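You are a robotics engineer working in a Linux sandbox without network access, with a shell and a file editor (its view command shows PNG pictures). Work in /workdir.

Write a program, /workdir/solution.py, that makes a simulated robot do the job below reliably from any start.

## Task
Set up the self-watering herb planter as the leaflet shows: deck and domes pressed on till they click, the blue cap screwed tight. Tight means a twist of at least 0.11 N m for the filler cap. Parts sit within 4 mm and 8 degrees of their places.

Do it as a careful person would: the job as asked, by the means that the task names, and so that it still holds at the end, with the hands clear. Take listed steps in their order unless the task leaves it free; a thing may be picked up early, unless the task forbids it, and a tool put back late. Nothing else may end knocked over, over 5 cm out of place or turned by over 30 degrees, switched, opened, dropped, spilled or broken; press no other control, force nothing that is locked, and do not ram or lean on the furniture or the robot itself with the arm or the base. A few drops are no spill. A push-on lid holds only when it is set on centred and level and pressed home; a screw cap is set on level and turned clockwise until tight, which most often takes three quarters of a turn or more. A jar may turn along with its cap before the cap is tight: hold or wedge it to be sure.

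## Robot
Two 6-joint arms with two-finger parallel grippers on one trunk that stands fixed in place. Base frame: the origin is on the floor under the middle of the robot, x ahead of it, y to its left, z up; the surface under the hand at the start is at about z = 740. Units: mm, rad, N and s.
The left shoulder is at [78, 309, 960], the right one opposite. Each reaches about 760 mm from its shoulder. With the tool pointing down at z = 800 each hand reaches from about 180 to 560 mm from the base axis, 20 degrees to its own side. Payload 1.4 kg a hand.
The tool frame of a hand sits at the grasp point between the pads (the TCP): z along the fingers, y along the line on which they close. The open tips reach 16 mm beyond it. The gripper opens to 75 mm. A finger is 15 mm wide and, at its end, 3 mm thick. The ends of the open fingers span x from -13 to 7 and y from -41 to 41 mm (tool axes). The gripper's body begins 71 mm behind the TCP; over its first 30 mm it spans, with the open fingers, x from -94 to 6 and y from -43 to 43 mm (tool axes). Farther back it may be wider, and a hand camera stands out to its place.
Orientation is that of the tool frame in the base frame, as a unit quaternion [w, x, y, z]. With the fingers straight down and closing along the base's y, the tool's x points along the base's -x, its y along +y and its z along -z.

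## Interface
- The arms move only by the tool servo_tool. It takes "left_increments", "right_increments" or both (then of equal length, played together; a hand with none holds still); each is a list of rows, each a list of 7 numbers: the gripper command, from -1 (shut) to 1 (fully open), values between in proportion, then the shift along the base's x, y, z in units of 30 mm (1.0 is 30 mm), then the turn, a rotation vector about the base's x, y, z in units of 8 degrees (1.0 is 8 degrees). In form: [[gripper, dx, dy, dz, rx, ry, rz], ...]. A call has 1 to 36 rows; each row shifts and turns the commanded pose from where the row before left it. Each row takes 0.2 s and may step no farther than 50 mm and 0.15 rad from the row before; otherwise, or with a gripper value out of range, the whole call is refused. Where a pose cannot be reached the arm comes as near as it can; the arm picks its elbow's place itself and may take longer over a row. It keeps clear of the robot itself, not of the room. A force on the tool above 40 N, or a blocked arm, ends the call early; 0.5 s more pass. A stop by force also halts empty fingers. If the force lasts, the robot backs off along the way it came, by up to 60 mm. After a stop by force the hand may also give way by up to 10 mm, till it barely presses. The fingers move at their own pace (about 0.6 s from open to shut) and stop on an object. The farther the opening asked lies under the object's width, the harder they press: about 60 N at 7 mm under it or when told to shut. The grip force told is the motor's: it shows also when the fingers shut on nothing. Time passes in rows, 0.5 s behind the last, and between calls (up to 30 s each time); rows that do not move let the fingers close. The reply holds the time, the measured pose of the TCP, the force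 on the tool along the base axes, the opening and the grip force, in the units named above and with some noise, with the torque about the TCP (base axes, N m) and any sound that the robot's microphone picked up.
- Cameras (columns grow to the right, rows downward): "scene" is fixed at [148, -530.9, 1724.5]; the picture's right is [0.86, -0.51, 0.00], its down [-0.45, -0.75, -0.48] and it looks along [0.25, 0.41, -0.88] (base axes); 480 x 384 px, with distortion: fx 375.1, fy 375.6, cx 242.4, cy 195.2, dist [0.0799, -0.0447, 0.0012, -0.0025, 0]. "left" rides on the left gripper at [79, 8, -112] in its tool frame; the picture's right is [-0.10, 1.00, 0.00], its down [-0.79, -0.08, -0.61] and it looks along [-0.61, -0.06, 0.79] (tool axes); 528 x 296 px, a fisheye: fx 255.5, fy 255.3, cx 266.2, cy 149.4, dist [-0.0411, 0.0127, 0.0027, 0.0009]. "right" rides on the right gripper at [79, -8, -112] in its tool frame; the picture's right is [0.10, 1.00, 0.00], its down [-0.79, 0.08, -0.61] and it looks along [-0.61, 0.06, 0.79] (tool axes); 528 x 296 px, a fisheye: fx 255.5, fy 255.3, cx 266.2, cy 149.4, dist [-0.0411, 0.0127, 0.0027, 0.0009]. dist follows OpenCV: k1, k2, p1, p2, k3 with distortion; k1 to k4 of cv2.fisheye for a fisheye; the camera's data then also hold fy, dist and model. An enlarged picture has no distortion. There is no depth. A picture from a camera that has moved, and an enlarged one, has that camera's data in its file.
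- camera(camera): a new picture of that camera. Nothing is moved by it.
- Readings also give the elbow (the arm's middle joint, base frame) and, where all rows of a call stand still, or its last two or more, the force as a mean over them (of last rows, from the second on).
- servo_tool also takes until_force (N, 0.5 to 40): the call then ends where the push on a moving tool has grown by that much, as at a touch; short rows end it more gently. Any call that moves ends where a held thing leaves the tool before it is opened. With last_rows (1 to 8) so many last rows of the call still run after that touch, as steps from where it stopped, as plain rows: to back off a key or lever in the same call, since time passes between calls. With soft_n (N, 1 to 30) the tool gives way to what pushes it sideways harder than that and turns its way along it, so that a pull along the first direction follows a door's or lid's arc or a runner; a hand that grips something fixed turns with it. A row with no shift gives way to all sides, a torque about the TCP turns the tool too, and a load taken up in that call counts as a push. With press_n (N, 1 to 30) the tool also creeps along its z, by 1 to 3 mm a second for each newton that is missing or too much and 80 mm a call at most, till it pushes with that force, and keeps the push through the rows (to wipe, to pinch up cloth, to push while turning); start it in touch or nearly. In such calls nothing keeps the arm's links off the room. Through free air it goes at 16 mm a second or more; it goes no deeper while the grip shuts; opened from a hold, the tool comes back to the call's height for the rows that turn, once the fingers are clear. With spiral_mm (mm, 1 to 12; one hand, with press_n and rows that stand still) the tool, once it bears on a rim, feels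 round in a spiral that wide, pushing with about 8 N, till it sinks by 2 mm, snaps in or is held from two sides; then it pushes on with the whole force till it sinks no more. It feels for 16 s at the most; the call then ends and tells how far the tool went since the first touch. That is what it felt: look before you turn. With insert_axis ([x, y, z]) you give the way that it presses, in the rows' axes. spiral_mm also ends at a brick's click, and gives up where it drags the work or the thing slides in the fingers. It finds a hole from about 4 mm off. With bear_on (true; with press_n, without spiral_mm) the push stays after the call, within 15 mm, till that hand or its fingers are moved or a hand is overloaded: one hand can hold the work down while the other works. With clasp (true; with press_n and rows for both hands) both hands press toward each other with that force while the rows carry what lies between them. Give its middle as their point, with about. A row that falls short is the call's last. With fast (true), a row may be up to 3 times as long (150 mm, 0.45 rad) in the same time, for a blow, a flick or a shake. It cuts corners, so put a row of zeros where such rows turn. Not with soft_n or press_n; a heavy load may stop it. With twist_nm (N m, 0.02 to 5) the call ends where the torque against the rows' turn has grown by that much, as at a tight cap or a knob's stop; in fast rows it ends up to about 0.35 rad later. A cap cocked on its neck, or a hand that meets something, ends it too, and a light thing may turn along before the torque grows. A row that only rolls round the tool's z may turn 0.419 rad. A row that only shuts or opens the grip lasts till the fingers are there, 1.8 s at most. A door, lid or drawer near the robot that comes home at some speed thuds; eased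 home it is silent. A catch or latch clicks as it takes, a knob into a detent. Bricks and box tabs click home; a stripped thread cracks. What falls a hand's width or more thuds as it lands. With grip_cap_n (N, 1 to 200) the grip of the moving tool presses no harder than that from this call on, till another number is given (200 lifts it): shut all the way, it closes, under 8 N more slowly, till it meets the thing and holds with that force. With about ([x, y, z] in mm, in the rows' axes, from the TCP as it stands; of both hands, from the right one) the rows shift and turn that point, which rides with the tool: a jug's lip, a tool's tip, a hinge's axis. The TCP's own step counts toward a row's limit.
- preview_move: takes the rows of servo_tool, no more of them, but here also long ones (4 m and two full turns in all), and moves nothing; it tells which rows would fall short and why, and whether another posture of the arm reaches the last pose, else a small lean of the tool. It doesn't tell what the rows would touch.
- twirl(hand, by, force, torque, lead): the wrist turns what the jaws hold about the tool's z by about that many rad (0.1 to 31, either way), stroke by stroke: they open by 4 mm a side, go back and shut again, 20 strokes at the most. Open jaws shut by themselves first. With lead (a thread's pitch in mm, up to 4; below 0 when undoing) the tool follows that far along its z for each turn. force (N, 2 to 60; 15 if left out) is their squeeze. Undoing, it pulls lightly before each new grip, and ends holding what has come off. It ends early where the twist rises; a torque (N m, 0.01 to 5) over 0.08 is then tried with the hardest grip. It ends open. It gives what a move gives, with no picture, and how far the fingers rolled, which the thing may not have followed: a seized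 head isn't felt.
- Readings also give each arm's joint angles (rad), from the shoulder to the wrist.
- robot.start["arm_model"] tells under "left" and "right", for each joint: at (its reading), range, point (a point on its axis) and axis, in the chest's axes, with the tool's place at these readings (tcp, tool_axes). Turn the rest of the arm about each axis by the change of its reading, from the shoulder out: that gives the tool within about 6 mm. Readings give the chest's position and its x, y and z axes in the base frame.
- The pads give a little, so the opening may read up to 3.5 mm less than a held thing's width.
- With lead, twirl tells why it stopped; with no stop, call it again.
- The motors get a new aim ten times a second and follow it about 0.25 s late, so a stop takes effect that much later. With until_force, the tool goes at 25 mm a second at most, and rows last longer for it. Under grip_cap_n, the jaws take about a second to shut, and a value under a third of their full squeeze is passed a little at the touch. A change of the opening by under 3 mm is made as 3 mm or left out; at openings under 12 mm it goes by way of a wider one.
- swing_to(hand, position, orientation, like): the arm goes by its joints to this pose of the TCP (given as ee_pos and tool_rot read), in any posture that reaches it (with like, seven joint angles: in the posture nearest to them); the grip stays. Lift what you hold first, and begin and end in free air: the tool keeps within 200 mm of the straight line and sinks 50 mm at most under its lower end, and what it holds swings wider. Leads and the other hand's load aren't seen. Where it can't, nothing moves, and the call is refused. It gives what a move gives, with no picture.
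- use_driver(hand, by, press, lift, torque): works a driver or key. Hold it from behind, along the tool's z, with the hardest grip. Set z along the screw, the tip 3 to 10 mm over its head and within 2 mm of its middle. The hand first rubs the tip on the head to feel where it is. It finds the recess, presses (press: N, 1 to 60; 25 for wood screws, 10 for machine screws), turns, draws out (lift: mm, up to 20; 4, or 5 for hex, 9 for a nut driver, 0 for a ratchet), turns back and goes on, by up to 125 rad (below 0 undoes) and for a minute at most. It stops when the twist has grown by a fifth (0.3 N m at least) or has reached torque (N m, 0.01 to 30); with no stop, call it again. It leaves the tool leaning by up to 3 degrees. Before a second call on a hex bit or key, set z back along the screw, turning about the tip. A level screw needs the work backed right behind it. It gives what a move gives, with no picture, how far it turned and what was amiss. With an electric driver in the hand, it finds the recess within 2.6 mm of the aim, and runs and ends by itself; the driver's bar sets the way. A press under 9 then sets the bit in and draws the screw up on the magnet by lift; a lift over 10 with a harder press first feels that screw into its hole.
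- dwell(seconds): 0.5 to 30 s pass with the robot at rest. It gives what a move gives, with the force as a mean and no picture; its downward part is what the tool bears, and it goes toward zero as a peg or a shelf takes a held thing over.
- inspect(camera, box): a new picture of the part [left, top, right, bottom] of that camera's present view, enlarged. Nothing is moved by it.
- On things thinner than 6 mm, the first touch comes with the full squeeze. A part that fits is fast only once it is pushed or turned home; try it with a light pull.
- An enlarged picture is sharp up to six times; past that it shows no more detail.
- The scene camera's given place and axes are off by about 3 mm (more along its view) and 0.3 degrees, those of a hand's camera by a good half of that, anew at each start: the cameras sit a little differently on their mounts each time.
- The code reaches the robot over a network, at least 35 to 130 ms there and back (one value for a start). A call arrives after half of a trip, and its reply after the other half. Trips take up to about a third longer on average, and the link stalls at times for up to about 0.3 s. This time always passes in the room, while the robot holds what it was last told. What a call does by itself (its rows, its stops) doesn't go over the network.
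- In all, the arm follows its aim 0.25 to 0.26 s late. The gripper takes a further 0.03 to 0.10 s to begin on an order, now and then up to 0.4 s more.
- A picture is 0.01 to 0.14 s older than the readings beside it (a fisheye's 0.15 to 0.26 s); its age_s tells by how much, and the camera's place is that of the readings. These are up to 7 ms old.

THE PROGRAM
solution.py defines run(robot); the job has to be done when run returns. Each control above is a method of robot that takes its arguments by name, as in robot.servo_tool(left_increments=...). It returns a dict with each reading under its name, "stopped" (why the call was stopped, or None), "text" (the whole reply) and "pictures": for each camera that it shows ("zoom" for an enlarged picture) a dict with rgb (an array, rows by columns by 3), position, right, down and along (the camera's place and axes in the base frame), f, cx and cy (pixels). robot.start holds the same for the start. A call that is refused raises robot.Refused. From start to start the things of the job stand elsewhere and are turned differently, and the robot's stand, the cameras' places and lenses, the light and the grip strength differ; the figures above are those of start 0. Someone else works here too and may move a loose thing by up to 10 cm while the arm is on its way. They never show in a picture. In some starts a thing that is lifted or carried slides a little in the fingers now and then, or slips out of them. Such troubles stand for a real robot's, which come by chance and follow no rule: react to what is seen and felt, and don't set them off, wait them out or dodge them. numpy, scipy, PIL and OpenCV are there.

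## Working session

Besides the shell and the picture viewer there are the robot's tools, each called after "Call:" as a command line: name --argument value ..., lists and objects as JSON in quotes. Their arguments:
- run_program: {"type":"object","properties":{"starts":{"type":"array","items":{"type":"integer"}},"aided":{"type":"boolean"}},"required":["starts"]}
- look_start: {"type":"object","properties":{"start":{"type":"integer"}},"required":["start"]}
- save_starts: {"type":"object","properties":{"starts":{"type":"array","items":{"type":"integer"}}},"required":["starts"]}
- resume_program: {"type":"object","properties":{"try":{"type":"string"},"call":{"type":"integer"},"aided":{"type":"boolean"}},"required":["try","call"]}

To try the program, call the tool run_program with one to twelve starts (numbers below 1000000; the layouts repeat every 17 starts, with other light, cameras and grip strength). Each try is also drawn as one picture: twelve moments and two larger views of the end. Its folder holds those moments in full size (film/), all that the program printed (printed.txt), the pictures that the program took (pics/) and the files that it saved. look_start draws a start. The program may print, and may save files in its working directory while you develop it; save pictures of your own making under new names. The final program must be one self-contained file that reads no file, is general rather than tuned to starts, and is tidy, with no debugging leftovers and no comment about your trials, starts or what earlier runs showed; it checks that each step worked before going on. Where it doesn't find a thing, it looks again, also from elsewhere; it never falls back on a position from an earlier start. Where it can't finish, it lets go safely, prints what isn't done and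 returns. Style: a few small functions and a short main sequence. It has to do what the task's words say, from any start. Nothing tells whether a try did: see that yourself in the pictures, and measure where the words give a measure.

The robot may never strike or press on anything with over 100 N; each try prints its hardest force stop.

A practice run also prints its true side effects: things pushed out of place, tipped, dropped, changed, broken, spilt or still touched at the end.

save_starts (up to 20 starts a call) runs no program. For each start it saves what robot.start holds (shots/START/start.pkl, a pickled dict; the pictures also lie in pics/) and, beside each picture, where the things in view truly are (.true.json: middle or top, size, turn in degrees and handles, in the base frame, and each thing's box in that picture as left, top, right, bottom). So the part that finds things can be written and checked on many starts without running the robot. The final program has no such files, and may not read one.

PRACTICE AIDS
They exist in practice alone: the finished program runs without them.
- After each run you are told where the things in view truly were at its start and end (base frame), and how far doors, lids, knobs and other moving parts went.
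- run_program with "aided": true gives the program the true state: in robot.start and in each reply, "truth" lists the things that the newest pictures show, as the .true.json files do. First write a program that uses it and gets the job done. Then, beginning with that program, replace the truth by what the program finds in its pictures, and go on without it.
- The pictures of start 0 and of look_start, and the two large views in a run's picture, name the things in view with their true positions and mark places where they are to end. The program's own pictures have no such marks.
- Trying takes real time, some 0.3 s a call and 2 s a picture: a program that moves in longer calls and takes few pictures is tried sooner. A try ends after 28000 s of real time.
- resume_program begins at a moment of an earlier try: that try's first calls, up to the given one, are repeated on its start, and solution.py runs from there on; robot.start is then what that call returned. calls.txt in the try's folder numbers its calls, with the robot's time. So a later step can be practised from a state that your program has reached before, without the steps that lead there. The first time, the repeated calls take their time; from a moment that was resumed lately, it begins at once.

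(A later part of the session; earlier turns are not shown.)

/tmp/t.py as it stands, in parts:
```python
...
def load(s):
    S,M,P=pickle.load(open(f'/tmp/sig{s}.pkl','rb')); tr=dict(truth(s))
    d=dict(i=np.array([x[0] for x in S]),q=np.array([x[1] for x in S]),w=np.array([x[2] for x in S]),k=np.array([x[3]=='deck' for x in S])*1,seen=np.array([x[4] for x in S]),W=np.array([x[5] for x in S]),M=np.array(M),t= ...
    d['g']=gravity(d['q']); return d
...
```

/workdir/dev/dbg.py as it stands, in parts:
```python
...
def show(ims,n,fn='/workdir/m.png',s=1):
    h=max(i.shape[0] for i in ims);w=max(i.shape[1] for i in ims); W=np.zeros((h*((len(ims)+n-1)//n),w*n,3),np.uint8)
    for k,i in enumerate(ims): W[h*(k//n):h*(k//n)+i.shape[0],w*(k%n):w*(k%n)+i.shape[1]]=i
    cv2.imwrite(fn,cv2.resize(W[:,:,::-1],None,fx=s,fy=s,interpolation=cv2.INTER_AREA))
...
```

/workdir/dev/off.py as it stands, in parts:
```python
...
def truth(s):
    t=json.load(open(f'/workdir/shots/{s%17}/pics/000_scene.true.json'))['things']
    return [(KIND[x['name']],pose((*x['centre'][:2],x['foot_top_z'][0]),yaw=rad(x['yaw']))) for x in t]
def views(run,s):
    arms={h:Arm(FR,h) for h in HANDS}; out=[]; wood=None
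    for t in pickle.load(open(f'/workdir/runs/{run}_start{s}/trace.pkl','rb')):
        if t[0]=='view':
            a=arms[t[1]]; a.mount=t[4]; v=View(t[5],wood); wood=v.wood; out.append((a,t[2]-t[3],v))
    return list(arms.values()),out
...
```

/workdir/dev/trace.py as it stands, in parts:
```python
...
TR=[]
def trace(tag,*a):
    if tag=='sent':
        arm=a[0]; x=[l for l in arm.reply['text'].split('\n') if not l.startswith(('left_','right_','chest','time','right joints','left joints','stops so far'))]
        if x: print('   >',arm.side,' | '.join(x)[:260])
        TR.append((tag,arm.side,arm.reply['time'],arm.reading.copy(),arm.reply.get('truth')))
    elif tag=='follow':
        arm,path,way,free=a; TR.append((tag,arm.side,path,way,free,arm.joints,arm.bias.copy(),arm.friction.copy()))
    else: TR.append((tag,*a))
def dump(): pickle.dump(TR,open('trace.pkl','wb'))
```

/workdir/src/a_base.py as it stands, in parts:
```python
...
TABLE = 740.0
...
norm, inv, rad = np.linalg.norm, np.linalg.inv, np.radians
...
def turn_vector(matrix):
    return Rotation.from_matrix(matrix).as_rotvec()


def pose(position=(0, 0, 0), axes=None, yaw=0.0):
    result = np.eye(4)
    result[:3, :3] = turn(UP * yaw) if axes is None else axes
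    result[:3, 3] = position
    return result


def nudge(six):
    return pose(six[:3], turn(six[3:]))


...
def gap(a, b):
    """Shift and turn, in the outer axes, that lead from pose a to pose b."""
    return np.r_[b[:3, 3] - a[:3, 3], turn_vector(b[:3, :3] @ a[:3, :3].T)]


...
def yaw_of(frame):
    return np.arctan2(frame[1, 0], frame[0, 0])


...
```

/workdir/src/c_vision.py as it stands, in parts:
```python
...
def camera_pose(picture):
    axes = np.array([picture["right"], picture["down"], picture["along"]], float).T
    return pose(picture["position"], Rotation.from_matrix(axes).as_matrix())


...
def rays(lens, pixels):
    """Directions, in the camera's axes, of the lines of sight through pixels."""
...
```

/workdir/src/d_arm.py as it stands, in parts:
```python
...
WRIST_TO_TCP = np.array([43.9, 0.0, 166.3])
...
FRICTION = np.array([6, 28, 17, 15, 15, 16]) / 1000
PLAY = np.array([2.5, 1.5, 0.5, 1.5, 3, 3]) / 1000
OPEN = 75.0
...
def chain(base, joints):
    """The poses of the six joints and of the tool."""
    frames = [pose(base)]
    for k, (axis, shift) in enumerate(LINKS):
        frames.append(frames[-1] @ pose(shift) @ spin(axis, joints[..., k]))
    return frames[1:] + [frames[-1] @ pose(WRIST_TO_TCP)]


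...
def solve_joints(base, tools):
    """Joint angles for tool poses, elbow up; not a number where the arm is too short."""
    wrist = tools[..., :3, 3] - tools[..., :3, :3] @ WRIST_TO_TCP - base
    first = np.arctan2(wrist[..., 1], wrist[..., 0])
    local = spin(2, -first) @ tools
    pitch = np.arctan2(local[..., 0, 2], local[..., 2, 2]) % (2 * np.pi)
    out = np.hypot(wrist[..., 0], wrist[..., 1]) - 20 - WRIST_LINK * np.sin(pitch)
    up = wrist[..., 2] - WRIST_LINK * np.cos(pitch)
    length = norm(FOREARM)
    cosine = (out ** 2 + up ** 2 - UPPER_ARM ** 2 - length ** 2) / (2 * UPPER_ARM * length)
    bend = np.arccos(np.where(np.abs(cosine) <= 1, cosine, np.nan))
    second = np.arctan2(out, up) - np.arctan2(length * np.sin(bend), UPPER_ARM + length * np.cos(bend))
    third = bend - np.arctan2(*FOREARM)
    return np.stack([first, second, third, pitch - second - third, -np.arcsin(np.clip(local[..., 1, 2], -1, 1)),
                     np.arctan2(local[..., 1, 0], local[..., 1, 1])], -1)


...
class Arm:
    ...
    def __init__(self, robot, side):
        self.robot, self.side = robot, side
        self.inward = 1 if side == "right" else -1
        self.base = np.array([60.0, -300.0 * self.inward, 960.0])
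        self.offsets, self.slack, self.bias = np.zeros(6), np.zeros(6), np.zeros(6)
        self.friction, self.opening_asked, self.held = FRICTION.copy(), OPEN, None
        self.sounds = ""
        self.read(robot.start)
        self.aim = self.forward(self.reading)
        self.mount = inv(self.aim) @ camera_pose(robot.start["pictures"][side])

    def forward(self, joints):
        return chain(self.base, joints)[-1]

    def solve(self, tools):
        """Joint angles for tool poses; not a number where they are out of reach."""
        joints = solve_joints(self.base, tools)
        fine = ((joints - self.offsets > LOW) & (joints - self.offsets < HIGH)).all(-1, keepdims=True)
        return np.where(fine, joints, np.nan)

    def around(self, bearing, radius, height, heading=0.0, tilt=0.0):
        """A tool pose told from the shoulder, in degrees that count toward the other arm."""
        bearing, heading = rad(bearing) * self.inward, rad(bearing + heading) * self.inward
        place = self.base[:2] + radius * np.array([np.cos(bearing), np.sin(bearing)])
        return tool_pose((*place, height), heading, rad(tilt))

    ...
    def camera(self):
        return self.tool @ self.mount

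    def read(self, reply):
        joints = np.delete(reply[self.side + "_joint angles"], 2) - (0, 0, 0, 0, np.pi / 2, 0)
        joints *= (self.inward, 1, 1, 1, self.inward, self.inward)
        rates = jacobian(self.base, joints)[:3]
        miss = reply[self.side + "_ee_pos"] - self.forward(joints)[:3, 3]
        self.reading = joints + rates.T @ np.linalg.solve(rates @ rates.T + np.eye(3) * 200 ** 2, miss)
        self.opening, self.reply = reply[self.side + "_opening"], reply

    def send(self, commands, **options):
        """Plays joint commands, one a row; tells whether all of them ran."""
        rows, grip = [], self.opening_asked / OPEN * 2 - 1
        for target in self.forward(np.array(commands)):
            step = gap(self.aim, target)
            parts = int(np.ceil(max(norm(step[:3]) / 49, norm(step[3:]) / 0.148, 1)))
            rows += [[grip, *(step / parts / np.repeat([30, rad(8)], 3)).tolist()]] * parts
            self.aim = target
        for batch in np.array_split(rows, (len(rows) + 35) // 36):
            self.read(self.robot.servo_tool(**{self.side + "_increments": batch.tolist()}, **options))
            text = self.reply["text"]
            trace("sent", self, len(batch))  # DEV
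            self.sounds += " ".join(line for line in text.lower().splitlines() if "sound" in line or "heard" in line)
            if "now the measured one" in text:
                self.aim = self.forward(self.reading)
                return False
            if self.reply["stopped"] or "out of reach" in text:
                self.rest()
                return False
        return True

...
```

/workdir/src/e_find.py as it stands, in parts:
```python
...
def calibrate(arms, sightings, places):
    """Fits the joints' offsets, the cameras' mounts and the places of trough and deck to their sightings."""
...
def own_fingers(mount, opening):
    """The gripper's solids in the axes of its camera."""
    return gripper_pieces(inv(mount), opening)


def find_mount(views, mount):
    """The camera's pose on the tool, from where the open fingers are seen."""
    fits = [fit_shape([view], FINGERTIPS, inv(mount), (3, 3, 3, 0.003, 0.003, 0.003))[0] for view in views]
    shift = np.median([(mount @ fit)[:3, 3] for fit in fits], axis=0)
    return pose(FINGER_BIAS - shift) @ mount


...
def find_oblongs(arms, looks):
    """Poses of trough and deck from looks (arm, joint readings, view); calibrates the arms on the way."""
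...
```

```bash
cd /workdir; cat src/e_find.py dev/off.py dev/dbg.py dev/trace.py dev/p11.py /tmp/t.py
```

```text
# ---------------------------------------------------------------- finding

FINGERTIPS = Shape([Solid(piece.points * (1, side, 1) + (0, side * OPEN / 2, 0), "finger")
                    for piece in FINGER_PIECES[:2] for side in (1, -1)])
FINGER_BIAS = np.array([0.0, 0.0, -2.0])
ANYWHERE = (40, 40, 40, 0.12, 0.12, 0.2)


def on_level(view, camera, pixels, height):
    """Where the lines of sight through pixels meet a level plane."""
    ways = rays(view.lens, pixels) @ camera[:3, :3].T
    return camera[:3, 3] + ways * ((height - camera[2, 3]) / np.minimum(ways[:, 2], -1e-3))[:, None]


def in_workspace(points):
    return (points[..., 0] > 170) & (points[..., 0] < 860) & (np.abs(points[..., 1] - 70) < 680)


def patches(view, colour, least):
    """The pixels of each patch of that colour, largest first."""
    mask = cv2.morphologyEx((view.mask(colour) > 0.5).astype(np.uint8), cv2.MORPH_OPEN, np.ones((2, 2), np.uint8))
    _, labels, stats, _ = cv2.connectedComponentsWithStats(mask)
    order = 1 + np.argsort(-stats[1:, cv2.CC_STAT_AREA])[:20]
    return [np.argwhere(labels == k)[:, ::-1] for k in order if stats[k, cv2.CC_STAT_AREA] >= least]


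def best_fit(views, shape, guesses, doubt, hiders, span=10.0, slide=0.0):
    """The best of the fits that begin at several poses, each also slid onto the shape's colour."""
    fits = []
    for guess in guesses:
        starts = [guess] + ([slide_onto(views[0], shape, guess, hiders, slide)] if slide else [])
        fits += [fit_shape(views, shape, start, doubt, hiders, span, guess) for start in starts]
    return max(fits, key=lambda fit: fit[1], default=(np.eye(4), 0.0, None))


def oblong_guesses(view, camera, kind):
    """Poses that a trough or a deck may have, going by the patches of its colour."""
    guesses = []
    for pixels in patches(view, kind, 1500)[:3]:
        points = on_level(view, camera, pixels[::5], TABLE + (40 if kind == "trough" else DECK_TOP))
        middle, size, angle = cv2.minAreaRect(points[:, :2].astype(np.float32))
        if in_workspace(points).mean() > 0.95 and 170 < max(size) < 420 and 70 < min(size) < 230:
            yaw = rad(angle) + (size[0] < size[1]) * np.pi / 2
            spare = max(300 - max(size), 0) / 2
            guesses += [pose((*middle, TABLE), yaw=yaw) @ pose((shift, 0, 0), yaw=end)
                        for shift in ((-spare, spare) if spare > 15 else (0,)) for end in (0, np.pi)]
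    return guesses


def calibrate(arms, sightings, places):
    """Fits the joints' offsets, the cameras' mounts and the places of trough and deck to their sightings."""
    kinds = sorted(places)
    flat = np.array([(*places[kind][:2, 3], yaw_of(places[kind])) for kind in kinds]).ravel()
    spread = np.tile([0.04] * 6 + [0.8] * 3 + [0.004] * 3, len(arms))

    def unpack(values):
        spots = values[len(spread):].reshape(-1, 3)
        return values[:len(spread)].reshape(-1, 12), {kind: pose((x, y, TABLE), yaw=yaw) for kind, (x, y, yaw) in zip(kinds, spots)}

    def misses(values):
        errors, spots = unpack(values)
        result = [values[:len(spread)] / spread / 3]
        for arm, joints, kind, seen, whitening in sightings:
            error = errors[arms.index(arm)]
            camera = arm.forward(joints + error[:6]) @ arm.seen_mount @ nudge(error[6:])
            result.append(whitening @ gap(np.eye(4), inv(camera @ seen) @ spots[kind]) / 3)
        return np.concatenate(result)

    found = least_squares(misses, np.r_[np.zeros(len(spread)), flat], x_scale="jac", loss="soft_l1", max_nfev=25)
    errors, spots = unpack(found.x)
    for arm, error in zip(arms, errors):
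        arm.offsets, arm.mount = error[:6], arm.seen_mount @ nudge(error[6:])
    trace("calibrated", found.fun[len(spread):].reshape(-1, 6) * 3, errors)  # DEV
    return spots


HALF_TURN = pose(yaw=np.pi)


def own_fingers(mount, opening):
    """The gripper's solids in the axes of its camera."""
    return gripper_pieces(inv(mount), opening)


def find_mount(views, mount):
    """The camera's pose on the tool, from where the open fingers are seen."""
    fits = [fit_shape([view], FINGERTIPS, inv(mount), (3, 3, 3, 0.003, 0.003, 0.003))[0] for view in views]
    shift = np.median([(mount @ fit)[:3, 3] for fit in fits], axis=0)
    return pose(FINGER_BIAS - shift) @ mount


def sight_oblong(view, camera, hiders, kind, known):
    """Fits trough or deck in a picture; also tells how much better it fits this way round than the other."""
    shape, fit = SHAPES[kind], (None, 0.0, None)
    if known is not None:
        fit = best_fit([view], shape, [inv(camera) @ known], ANYWHERE, hiders, 16, 50)
    if fit[1] < 0.75:
        guesses = [inv(camera) @ guess for guess in oblong_guesses(view, camera, kind)]
        fit = max(fit, best_fit([view], shape, guesses, ANYWHERE, hiders, 20), key=lambda fit: fit[1])
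    if fit[1] < 0.5 or len(edge_points(view, shape, fit[0], hiders)[0]) < 70:
        return None
    fits = [fit_shape([view], shape, fit[0] @ end, ANYWHERE, hiders, 4) for end in (np.eye(4), HALF_TURN)]
    fits.sort(key=lambda fit: -fit[1])
    return (*fits[0], fits[0][1] - fits[1][1]) if fits[0][1] > 0.68 else None


def find_oblongs(arms, looks):
    """Poses of trough and deck from looks (arm, joint readings, view); calibrates the arms on the way."""
    places, votes, sightings = {}, {"trough": 0.0, "deck": 0.0}, []
    for arm in arms:
        arm.mount = arm.seen_mount
    for arm, joints, view in looks:
        camera, count = arm.forward(joints + arm.offsets) @ arm.mount, len(sightings)
        for kind in votes:
            known = places[kind] @ (HALF_TURN if votes[kind] < 0 else np.eye(4)) if kind in places else None
            found = sight_oblong(view, camera, own_fingers(arm.mount, OPEN), kind, known)
            trace("sight", kind, found and found[1], found and found[3])  # DEV
            if found:
                seen, _, covariance, lead = found
                if places.setdefault(kind, camera @ seen)[:3, 0] @ (camera @ seen)[:3, 0] < 0:
                    seen, lead = seen @ HALF_TURN, -lead
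                votes[kind] += lead
                noise = covariance + np.diag(np.square([1.0, 1.0, 1.0, 0.005, 0.005, 0.005]))
                sightings.append((arm, joints, kind, seen, np.linalg.cholesky(inv(noise)).T))
        if len(sightings) > count:
            places = calibrate(arms, sightings, places)
    return {kind: place @ HALF_TURN if votes[kind] < 0 else place for kind, place in places.items()}
import sys,re,ast
for f in sorted(__import__('glob').glob('/workdir/src/[a-y]*.py')): exec(compile(open(f).read(),f,'exec'))
exec(open('/workdir/dev/trace.py').read()); exec(open('/workdir/dev/dbg.py').read())
class FR:
    start=pickle.load(open('/workdir/shots/0/start.pkl','rb'))
KIND={'planter trough':'trough','planter deck':'deck','clay wick':'wick','plant cup':'cup','peat pellet':'pellet','seed dome':'dome','level float':'float','basil marker':'basil','mint marker':'mint','thyme marker':'thyme','filler cap':'cap'}
def truth(s):
    t=json.load(open(f'/workdir/shots/{s%17}/pics/000_scene.true.json'))['things']
    return [(KIND[x['name']],pose((*x['centre'][:2],x['foot_top_z'][0]),yaw=rad(x['yaw']))) for x in t]
def views(run,s):
    arms={h:Arm(FR,h) for h in HANDS}; out=[]; wood=None
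    for t in pickle.load(open(f'/workdir/runs/{run}_start{s}/trace.pkl','rb')):
        if t[0]=='view':
            a=arms[t[1]]; a.mount=t[4]; v=View(t[5],wood); wood=v.wood; out.append((a,t[2]-t[3],v))
    return list(arms.values()),out
S11=(0,19,3,22,7,26,10,28,32)
import pickle, json, glob
np.set_printoptions(precision=2,suppress=True,linewidth=220)
def overlay(view,items,hiders=(),im=None):
    im=view.lens['rgb'].copy() if im is None else im
    for shape,placed in items:
        pts,px,n,c,r=edge_points(view,shape,placed,hiders)
        for u in px.round().astype(int): im[u[1],u[0]]=(255,0,255)
    return im
def show(ims,n,fn='/workdir/m.png',s=1):
    h=max(i.shape[0] for i in ims);w=max(i.shape[1] for i in ims); W=np.zeros((h*((len(ims)+n-1)//n),w*n,3),np.uint8)
    for k,i in enumerate(ims): W[h*(k//n):h*(k//n)+i.shape[0],w*(k%n):w*(k%n)+i.shape[1]]=i
    cv2.imwrite(fn,cv2.resize(W[:,:,::-1],None,fx=s,fy=s,interpolation=cv2.INTER_AREA))
def rpose(r,h):
    w,x,y,z=r[h+'_tool_rot']; return pose(r[h+'_ee_pos'],Rotation.from_quat([x,y,z,w]).as_matrix())
import pickle, time as _t
np.set_printoptions(precision=1,suppress=True,linewidth=220)
TR=[]
def trace(tag,*a):
    if tag=='sent':
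        arm=a[0]; x=[l for l in arm.reply['text'].split('\n') if not l.startswith(('left_','right_','chest','time','right joints','left joints','stops so far'))]
        if x: print('   >',arm.side,' | '.join(x)[:260])
        TR.append((tag,arm.side,arm.reply['time'],arm.reading.copy(),arm.reply.get('truth')))
    elif tag=='follow':
        arm,path,way,free=a; TR.append((tag,arm.side,path,way,free,arm.joints,arm.bias.copy(),arm.friction.copy()))
    else: TR.append((tag,*a))
def dump(): pickle.dump(TR,open('trace.pkl','wb'))
POSES=((35,330,990,0,10),(35,440,900,0,0),(28,520,900,45,25),(48,515,910,-45,30),(40,430,880,-15,45),(60,430,920,-65,5),(10,420,900,60,10),(-5,500,920,0,22),(-5,330,930,0,0),(-35,400,930,0,12))
def run(robot):
    arms=[Arm(robot,s) for s in HANDS]
    try:
        for a in arms: a.follow([a.solve(a.around(-35,290,1000))])
        for a in arms:
            for p in POSES:
                q=a.solve(a.around(*p)); a.follow([q])
                trace('view',a.side,a.reading,a.slack,a.mount,robot.camera(camera=a.side)['pictures'][a.side],q)
            a.follow([a.solve(a.around(-35,290,1000))])
        if abs(robot.start['left_ee_pos'][1]-438.8)<.2:
          for a in arms[1:]:
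            for b in(-40,0,30,60):
              for tilt,dh in((0,0),(0,90),(0,-90),(25,0),(-30,0)):
                for r in range(300,120,-15):
                    T=a.around(b,r,770,dh,tilt); mid=a.around(b,330,900,dh,tilt)
                    rows=[[1,*(gap(x,y)/np.repeat([30,rad(8)],3)).tolist()] for x,y in((a.aim,mid),(mid,T))]
                    t=robot.preview_move(right_increments=rows)['text']
                    if 'short' in t: print(b,tilt,dh,r,T[:2,3],solve_joints(a.base,T)*100,t[28:110]); break
    finally: dump()
exec(open('/workdir/dev/off.py').read())
np.set_printoptions(precision=1)
BASE=np.array([[60,300,960.],[60,-300,960.]])
def gravity(q):
    fr=chain(np.zeros(3),q); T=fr[-1]
    masses=[(1.3,(fr[1][:,:3,3]+fr[2][:,:3,3])/2,2),(1.0,(fr[2][:,:3,3]+fr[3][:,:3,3])/2,3),(.45,fr[3][:,:3,3],4),(.4,fr[4][:,:3,3],5),(.8,(T@[-40,0,-100,1])[:,:3],6)]
    out=np.zeros((len(q),6))
    for m,p,n in masses:
        for j in range(n): out[:,j]+=np.einsum('ij,ij->i',np.cross(p-fr[j][:,:3,3],[0,0,-9.81*m])/1000,fr[j][:,:3,LINKS[j][0]])
    return out
def load(s):
    S,M,P=pickle.load(open(f'/tmp/sig{s}.pkl','rb')); tr=dict(truth(s))
    d=dict(i=np.array([x[0] for x in S]),q=np.array([x[1] for x in S]),w=np.array([x[2] for x in S]),k=np.array([x[3]=='deck' for x in S])*1,seen=np.array([x[4] for x in S]),W=np.array([x[5] for x in S]),M=np.array(M),t=np.array([[*tr[k][:2,3],yaw_of(tr[k])] for k in('trough','deck')]))
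    d['g']=gravity(d['q']); return d
def res(x,d,names,tw):
    e=x[:24].reshape(2,12); sp=x[24:30].reshape(2,3); ex=x[30:]; p={}; n=0
    for nm in names: p[nm]=ex[n:n+SZ[nm]]; n+=SZ[nm]
    q=d['q']+e[d['i'],:6]-d['w']*(PLAY+p.get('play',0)/1000)+d['g']*p.get('flex',0)/1000
    T=chain(np.zeros(3),q)[-1]; 
    if 'base' in p: T=np.array([nudge(np.r_[0,0,b[0],b[1:]/1000,0]) for b in p['base'].reshape(2,3)])[d['i']]@T
    T[:,:3,3]+=BASE[d['i']]
    seen=d['seen'].copy()
    if 'scale' in p: seen[:,:3,3]*=1+p['scale'][d['k']][:,None]/1000
    C=T@np.array([d['M'][i]@nudge(e[i,6:]) for i in(0,1)])[d['i']]@seen
    G=inv(C)@np.array([pose((a,b,TABLE),yaw=c) for a,b,c in sp])[d['k']]
    r=np.einsum('nij,nj->ni',d['W'],np.c_[G[:,:3,3],Rotation.from_matrix(G[:,:3,:3]).as_rotvec()])
    return np.r_[r.ravel(),x[:24]/np.tile([.04]*6+[.8]*3+[.004]*3,2),((sp-d['t'])/[.5,.5,.006]).ravel()*tw,ex/30]
SZ=dict(play=6,flex=6,scale=2,base=6)
D=[load(s) for s in S11]
for names in ([],['flex'],['play'],['base'],['scale'],['flex','play'],['flex','play','base','scale']):
  for tw in(1,):
    X=[];R=[]
    for d in D:
        x0=np.r_[np.zeros(24),d['t'].ravel(),np.zeros(sum(SZ[n] for n in names))]
        f=least_squares(res,x0,args=(d,names,tw),x_scale='jac',loss='soft_l1',f_scale=3); X.append(f.x); R.append(f.fun[:len(d['q'])*6].std())
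    X=np.array(X); print(names,np.round(R,2).tolist()); print('   off',X[:,:24].reshape(-1,12).mean(0)*([1000]*6+[1]*3+[1000]*3),X[:,:24].reshape(-1,12).std(0)*([1000]*6+[1]*3+[1000]*3)); print('   ex',X[:,30:].mean(0),X[:,30:].std(0))
print(D[0]['g'][::5])
```

View /workdir/start0/pics/000_scene.png

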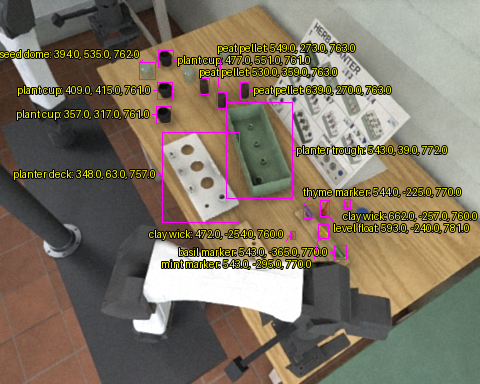

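```bash
cd /workdir; ls runs runs/006_start1 runs/006_start1/pics | head -120; cat mont.py; python - <<'E'
import json
t=json.load(open('shots/0/pics/000_scene.true.json'))
for x in t['things']: print(x)
E
```

```text
runs:
002_start1
003_start1
004_start0
004_start10
004_start11
004_start13
004_start16
004_start17
004_start18
004_start2
004_start3
004_start4
004_start5
004_start7
005_start1
006_start1
007_start1
007_start2
007_start22
008_start1
008_start20
008_start39
009_start0
009_start1
010_start1
010_start18
011_start0
011_start10
011_start19
011_start22
011_start26
011_start28
011_start3
011_start32
011_start7

runs/006_start1:
calls.txt
film
film.png
log.pkl
pics
printed.txt
solution.py

runs/006_start1/pics:
000_left.json
000_left.png
000_right.json
000_right.png
000_scene.json
000_scene.png
001_zoom.json
001_zoom.png
002_zoom.json
002_zoom.png
003_zoom.json
003_zoom.png
004_zoom.json
004_zoom.png
005_zoom.json
005_zoom.png
006_zoom.json
006_zoom.png
007_zoom.json
007_zoom.png
008_zoom.json
008_zoom.png
009_zoom.json
009_zoom.png
010_zoom.json
010_zoom.png
011_zoom.json
011_zoom.png
012_zoom.json
012_zoom.png
015_right.json
015_right.png
016_zoom.json
016_zoom.png
020_right.json
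020_right.png
021_zoom.json
021_zoom.png
024_right.json
024_right.png
025_zoom.json
025_zoom.png
029_right.json
029_right.png
030_zoom.json
030_zoom.png
033_right.json
033_right.png
037_right.json
037_right.png
038_zoom.json
038_zoom.png
041_right.json
041_right.png
042_zoom.json
042_zoom.png
046_right.json
046_right.png
047_zoom.json
047_zoom.png
050_right.json
050_right.png
051_zoom.json
051_zoom.png
055_right.json
055_right.png
056_zoom.json
056_zoom.png
057_zoom.json
057_zoom.png
060_right.json
060_right.png
061_zoom.json
import sys
from PIL import Image
out=sys.argv[1]; n=int(sys.argv[2]); fs=sys.argv[3:]
ims=[Image.open(f).convert('RGB') for f in fs]
w=max(i.width for i in ims);h=max(i.height for i in ims)
W=Image.new('RGB',(w*n,h*((len(ims)+n-1)//n)))
for k,i in enumerate(ims): W.paste(i,(w*(k%n),h*(k//n)))
W.save(out)
{'name': 'planter trough', 'centre': [543.0, 39.0, 772.0], 'size': [300.0, 120.0, 65.0], 'yaw': -106.0, 'tilt': 0, 'foot_top_z': [740.0, 805.0], 'box': [226, 102, 292, 198]}
{'name': 'clay wick', 'centre': [308.0, -324.0, 760.0], 'size': [10.0, 10.0, 40.0], 'yaw': 63.0, 'tilt': 0, 'foot_top_z': [740.0, 780.0]}
{'name': 'plant cup', 'centre': [409.0, 415.0, 761.0], 'size': [50.0, 50.0, 43.0], 'yaw': 84.0, 'tilt': 0, 'foot_top_z': [740.0, 783.0], 'box': [157, 82, 172, 99]}
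{'name': 'peat pellet', 'centre': [530.0, 359.0, 763.0], 'size': [32.0, 32.0, 47.0], 'yaw': 117.0, 'tilt': 0, 'foot_top_z': [740.0, 787.0], 'box': [199, 78, 209, 94]}
{'name': 'basil marker', 'centre': [543.0, -365.0, 770.0], 'size': [36.0, 5.0, 44.0], 'yaw': -90.0, 'tilt': 0, 'foot_top_z': [748.0, 792.0], 'box': [334, 245, 346, 259]}
{'name': 'clay wick', 'centre': [472.0, -254.0, 760.0], 'size': [10.0, 10.0, 40.0], 'yaw': -119.0, 'tilt': 0, 'foot_top_z': [740.0, 780.0], 'box': [290, 231, 295, 239]}
{'name': 'plant cup', 'centre': [357.0, 317.0, 761.0], 'size': [50.0, 50.0, 43.0], 'yaw': -156.0, 'tilt': 0, 'foot_top_z': [740.0, 783.0], 'box': [156, 106, 171, 123]}
{'name': 'peat pellet', 'centre': [639.0, 270.0, 763.0], 'size': [32.0, 32.0, 47.0], 'yaw': -61.0, 'tilt': 0, 'foot_top_z': [740.0, 787.0], 'box': [240, 82, 249, 99]}
{'name': 'thyme marker', 'centre': [544.0, -225.0, 770.0], 'size': [36.0, 5.0, 44.0], 'yaw': -90.0, 'tilt': 0, 'foot_top_z': [748.0, 792.0], 'box': [303, 205, 313, 218]}
{'name': 'clay wick', 'centre': [662.0, -257.0, 760.0], 'size': [10.0, 10.0, 40.0], 'yaw': -66.0, 'tilt': 0, 'foot_top_z': [740.0, 780.0], 'box': [344, 199, 350, 208]}
{'name': 'plant cup', 'centre': [477.0, 551.0, 761.0], 'size': [50.0, 50.0, 43.0], 'yaw': 159.0, 'tilt': 0, 'foot_top_z': [740.0, 783.0], 'box': [158, 50, 173, 67]}
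{'name': 'peat pellet', 'centre': [549.0, 273.0, 763.0], 'size': [32.0, 32.0, 47.0], 'yaw': -149.0, 'tilt': 0, 'foot_top_z': [740.0, 787.0], 'box': [217, 92, 226, 108]}
{'name': 'mint marker', 'centre': [543.0, -295.0, 770.0], 'size': [36.0, 5.0, 44.0], 'yaw': -90.0, 'tilt': 0, 'foot_top_z': [748.0, 792.0], 'box': [318, 224, 328, 238]}
{'name': 'level float', 'centre': [593.0, -240.0, 781.0], 'size': [18.0, 18.0, 82.0], 'yaw': -116.0, 'tilt': 0, 'foot_top_z': [740.0, 822.0], 'box': [320, 200, 329, 216]}
{'name': 'planter deck', 'centre': [348.0, 63.0, 757.0], 'size': [300.0, 120.0, 34.0], 'yaw': -92.0, 'tilt': 0, 'foot_top_z': [740.0, 774.0], 'box': [162, 132, 239, 222]}
{'name': 'seed dome', 'centre': [394.0, 535.0, 762.0], 'size': [48.0, 48.0, 45.0], 'yaw': 18.0, 'tilt': 0, 'foot_top_z': [740.0, 785.0], 'box': [139, 62, 155, 79]}
```

```bash
cd /workdir; python - <<'E'
import re
s=open('src/d_arm.py').read()
s=s.replace("PLAY = np.array([2.5, 1.5, 0.5, 1.5, 3, 3]) / 1000","PLAY = np.array([2.5, 0.5, 0.5, 2.5, 1.5, 0]) / 1000")
s=s.replace("    frames = [pose(base)]\n","    frames = [base]\n")
s=s.replace("    wrist = tools[..., :3, 3] - tools[..., :3, :3] @ WRIST_TO_TCP - base\n","    tools = inv(base) @ tools\n    wrist = tools[..., :3, 3] - tools[..., :3, :3] @ WRIST_TO_TCP\n")
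s=s.replace("self.base = np.array([60.0, -300.0 * self.inward, 960.0])","self.base = self.true_base = pose((60, -300 * self.inward, 960))")
s=s.replace("""        self.aim = self.forward(self.reading)
        self.mount = inv(self.aim) @ camera_pose(robot.start["pictures"][side])

    def forward(self, joints):
        return chain(self.base, joints)[-1]
""","""        self.aim = self.as_read(self.reading)
        self.mount = inv(self.aim) @ camera_pose(robot.start["pictures"][side])

    def as_read(self, joints):
        return chain(self.base, joints)[-1]

    def forward(self, joints):
        return chain(self.true_base, joints)[-1]
""")
s=s.replace("joints = solve_joints(self.base, tools)","joints = solve_joints(self.true_base, tools)")
s=s.replace("self.base[:2] + radius","self.base[:2, 3] + radius")
s=s.replace('- self.forward(joints)[:3, 3]','- self.as_read(joints)[:3, 3]')
s=s.replace("self.forward(np.array(commands))","self.as_read(np.array(commands))").replace("self.aim = self.forward(self.reading)","self.aim = self.as_read(self.reading)")
open('src/d_arm.py','w').write(s)
s=open('src/e_find.py').read()
a=s.index("def calibrate"); b=s.index("HALF_TURN =")
s=s[:a]+'''def calibrate(arms, sightings, places):
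    """Fits the arms' errors, the cameras' mounts and the places of trough and deck to their sightings."""
    kinds = sorted(places)
    spread = np.tile([0.04] * 6 + [0.8] * 3 + [0.004] * 3 + [3, 0.015, 0.015], len(arms))
    by, joints, kind, seen, whitening = zip(*sightings)
    by, kind = [arms.index(arm) for arm in by], [kinds.index(name) for name in kind]

    def unpack(values):
        errors = values[:len(spread)].reshape(len(arms), -1)
        return (errors[:, :6], np.array([arm.seen_mount @ nudge(e[6:12]) for arm, e in zip(arms, errors)]),
                np.array([arm.base @ nudge(np.r_[0, 0, e[12:], 0]) for arm, e in zip(arms, errors)]),
                np.array([pose((x, y, TABLE), yaw=yaw) for x, y, yaw in values[len(spread):].reshape(-1, 3)]))

    def misses(values):
        offsets, mounts, bases, spots = unpack(values)
        off = inv(chain(bases[by], joints + offsets[by])[-1] @ mounts[by] @ seen) @ spots[kind]
        off = np.einsum("nij,nj->ni", whitening, np.c_[off[:, :3, 3], turn_vector(off[:, :3, :3])])
        return np.r_[values[:len(spread)] / spread, off.ravel()]

    flat = np.ravel([(*places[name][:2, 3], yaw_of(places[name])) for name in kinds])
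    found = least_squares(misses, np.r_[0 * spread, flat], x_scale="jac", loss="soft_l1", f_scale=3, max_nfev=25)
    *errors, spots = unpack(found.x)
    for arm, error in zip(arms, zip(*errors)):
        arm.offsets, arm.mount, arm.true_base = error
    trace("calibrated", found.fun[len(spread):].reshape(-1, 6), found.x[:len(spread)])  # DEV
    return dict(zip(kinds, spots))


'''+s[b:]
open('src/e_find.py','w').write(s)
E
cat > /tmp/c.py <<'E'
exec(open('/workdir/dev/off.py').read())
import time
for s in map(int,sys.argv[1:]):
    t0=time.time(); arms,L=views('011',s)
    for a in arms: a.seen_mount=find_mount([v for b,q,v in L if b is a],a.mount)
    P=find_oblongs(arms,L); tr=dict(truth(s)); c=[t for t in TR if t[0]=='calibrated'][-1]
    print(s,round(time.time()-t0),len(c[1]),c[1].std().round(2),[(gap(tr[k],P[k])*[1,1,1,57,57,57])[[0,1,5]] for k in P],c[2].reshape(2,-1)[:,12:].ravel()*([1,1000,1000]*2))
    pickle.dump((P,[(a.offsets,a.mount,a.true_base) for a in arms]),open(f'/tmp/cal{s}.pkl','wb'))
E
export OMP_NUM_THREADS=1; python /tmp/c.py 0 19 3 22 7 & python /tmp/c.py 26 10 28 32; wait
```

```text
26 7 31 0.7 [array([-1.84, -3.49, -0.48]), array([-2.18, -3.88, -0.17])] [  3.73   2.81 -20.45   3.66  -6.46 -20.79]
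10 8 28 1.08 [array([-3.96, -8.18, -1.99]), array([ -4.23, -13.  ,  -1.81])] [  1.82   3.83 -18.01   1.98   2.95 -22.16]
28 7 31 1.26 [array([-6.08, -1.33, -1.02]), array([-5.27, -4.18, -0.5 ])] [  0.65   8.36 -16.65   2.17 -24.77  -3.22]
32 7 30 1.05 [array([-16.04,  -3.12,   0.27]), array([-15.69,  -2.04,   0.71])] [  0.36   7.94  -6.36   1.66 -12.25 -21.87]
0 7 31 1.01 [array([ 0.58, -4.25, -0.72]), array([ 1.49, -3.8 , -0.05])] [  3.58  -4.11 -25.55   1.75 -23.05 -11.75]
19 7 24 1.48 [array([-4.58,  2.9 ,  1.43]), array([-2.87,  6.42,  1.01])] [  6.57  -6.43  -6.69   1.47 -17.73 -11.65]
3 7 29 0.78 [array([-1.36, -4.71, -0.37]), array([-0.92, -5.59, -0.32])] [  2.73  10.76 -29.09   3.07  -4.31 -17.69]
22 7 31 0.76 [array([-4.84, -3.44, -0.75]), array([-4.64, -7.56, -1.2 ])] [  3.16   6.82  -4.21   3.6  -12.7   -6.99]
7 7 31 0.98 [array([ 2.9 , -1.53, -0.9 ]), array([ 3.13, -3.61, -0.82])] [  3.26   6.76 -14.86   3.34 -10.29 -14.79]
```

```bash
cd /workdir; cat > /tmp/v.py <<'E'
exec(open('/workdir/dev/off.py').read())
arms,L=views('011',int(sys.argv[1])); show([L[int(k)][2].lens['rgb'][::-1,::-1] for k in sys.argv[2:]],3)
E
python /tmp/v.py 19 0 2 3 7 8 9 13 17 19
```

```text
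(no output)
```

View /workdir/m.png

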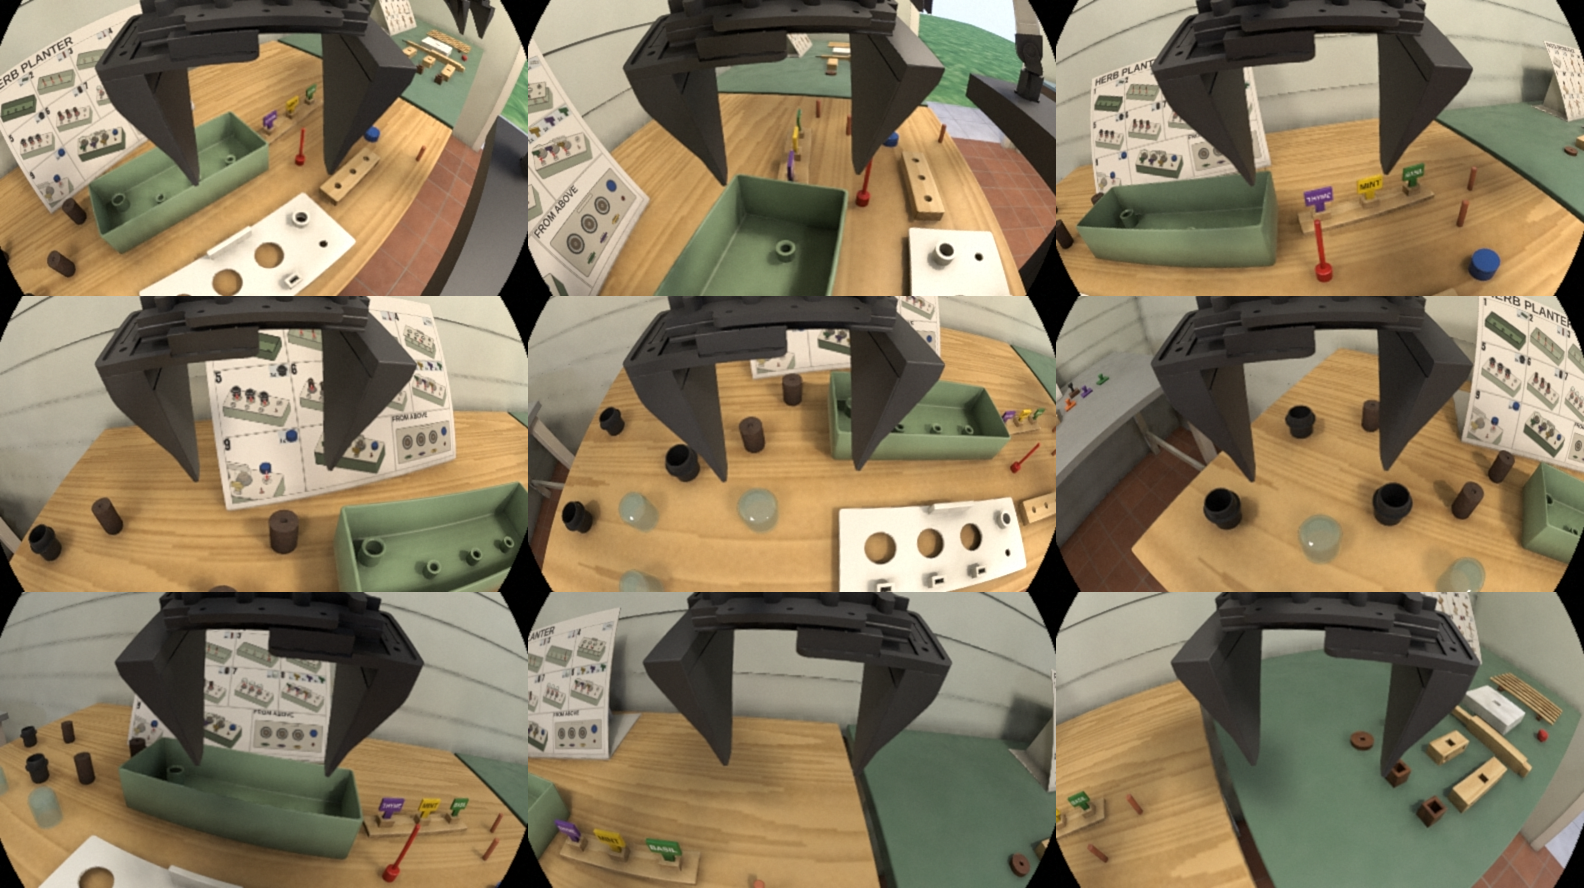

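```bash
cd /workdir; cat >> dev/off.py <<'E'
def caled(s,run='011'):
    arms,L=views(run,s); P,C=pickle.load(open(f'/tmp/cal{s}.pkl','rb'))
    for a,c in zip(arms,C): a.offsets,a.mount,a.true_base=c
    for a,q,v in L: v.camera=a.forward(q+a.offsets)@a.mount; v.hiders=own_fingers(a.mount,OPEN)
    return arms,[v for a,q,v in L],P
E
cat > /tmp/v.py <<'E'
exec(open('/workdir/dev/off.py').read())
arms,V,P=caled(19)
def ray(k,u,v): return V[k].camera[:3,3],V[k].camera[:3,:3]@rays(V[k].lens,[(527-u,295-v)])[0]
def tri(*R):
    A=sum(np.eye(3)-np.outer(d,d) for o,d in R); b=sum((np.eye(3)-np.outer(d,d))@o for o,d in R); p=np.linalg.solve(A,b); print(p,[round(norm(np.cross(p-o,d)),1) for o,d in R]); return p
bl=tri(ray(7,228,213),ray(8,225,80),ray(9,406,146),ray(0,49,211))
br=tri(ray(7,456,165),ray(17,80,166),ray(2,121,197),ray(3,213,163))
print(norm(bl-br))
x=(br-bl)/norm(br-bl)
def onp(r,p):
    o,d=r; q=o+d*((p-o)@x)/(d@x); print(q,norm(q-p),np.degrees(np.arcsin((q-p)[2]/norm(q-p))))
onp(ray(3,37,72),bl); onp(ray(17,93,16),br); onp(ray(13,132,122),bl)
t=V[7].tones-V[7].wood; print(t[295-130,527-225],t[295-200,527-300],t[295-100,527-150]); t=V[17].tones-V[17].wood; print(t[295-60,527-80],t[295-80,527-100])
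E
python /tmp/v.py; python mont.py m.png 3 shots/{1,5,10,11,13,16}/pics/000_scene.png
```

```text
[669.38 407.99 745.08] [np.float64(1.7), np.float64(2.2), np.float64(4.4), np.float64(3.6)]
[738.87  -4.84 749.04] [np.float64(4.6), np.float64(3.5), np.float64(1.4), np.float64(0.3)]
418.64988434667845
[ 816.24  435.34 1019.81] 312.71763541510273 61.465586805691785
[ 885.     22.3  1014.14] 303.92538509725307 60.72405556892128
[698.38 413.39 799.6 ] 61.98328422869965 61.579697403786106
[-0.18  0.39  0.29] [-0.16  0.35  0.21] [-0.14  0.33 -1.01]
[-0.18  0.35  0.31] [-0.2   0.33 -0.17]
```

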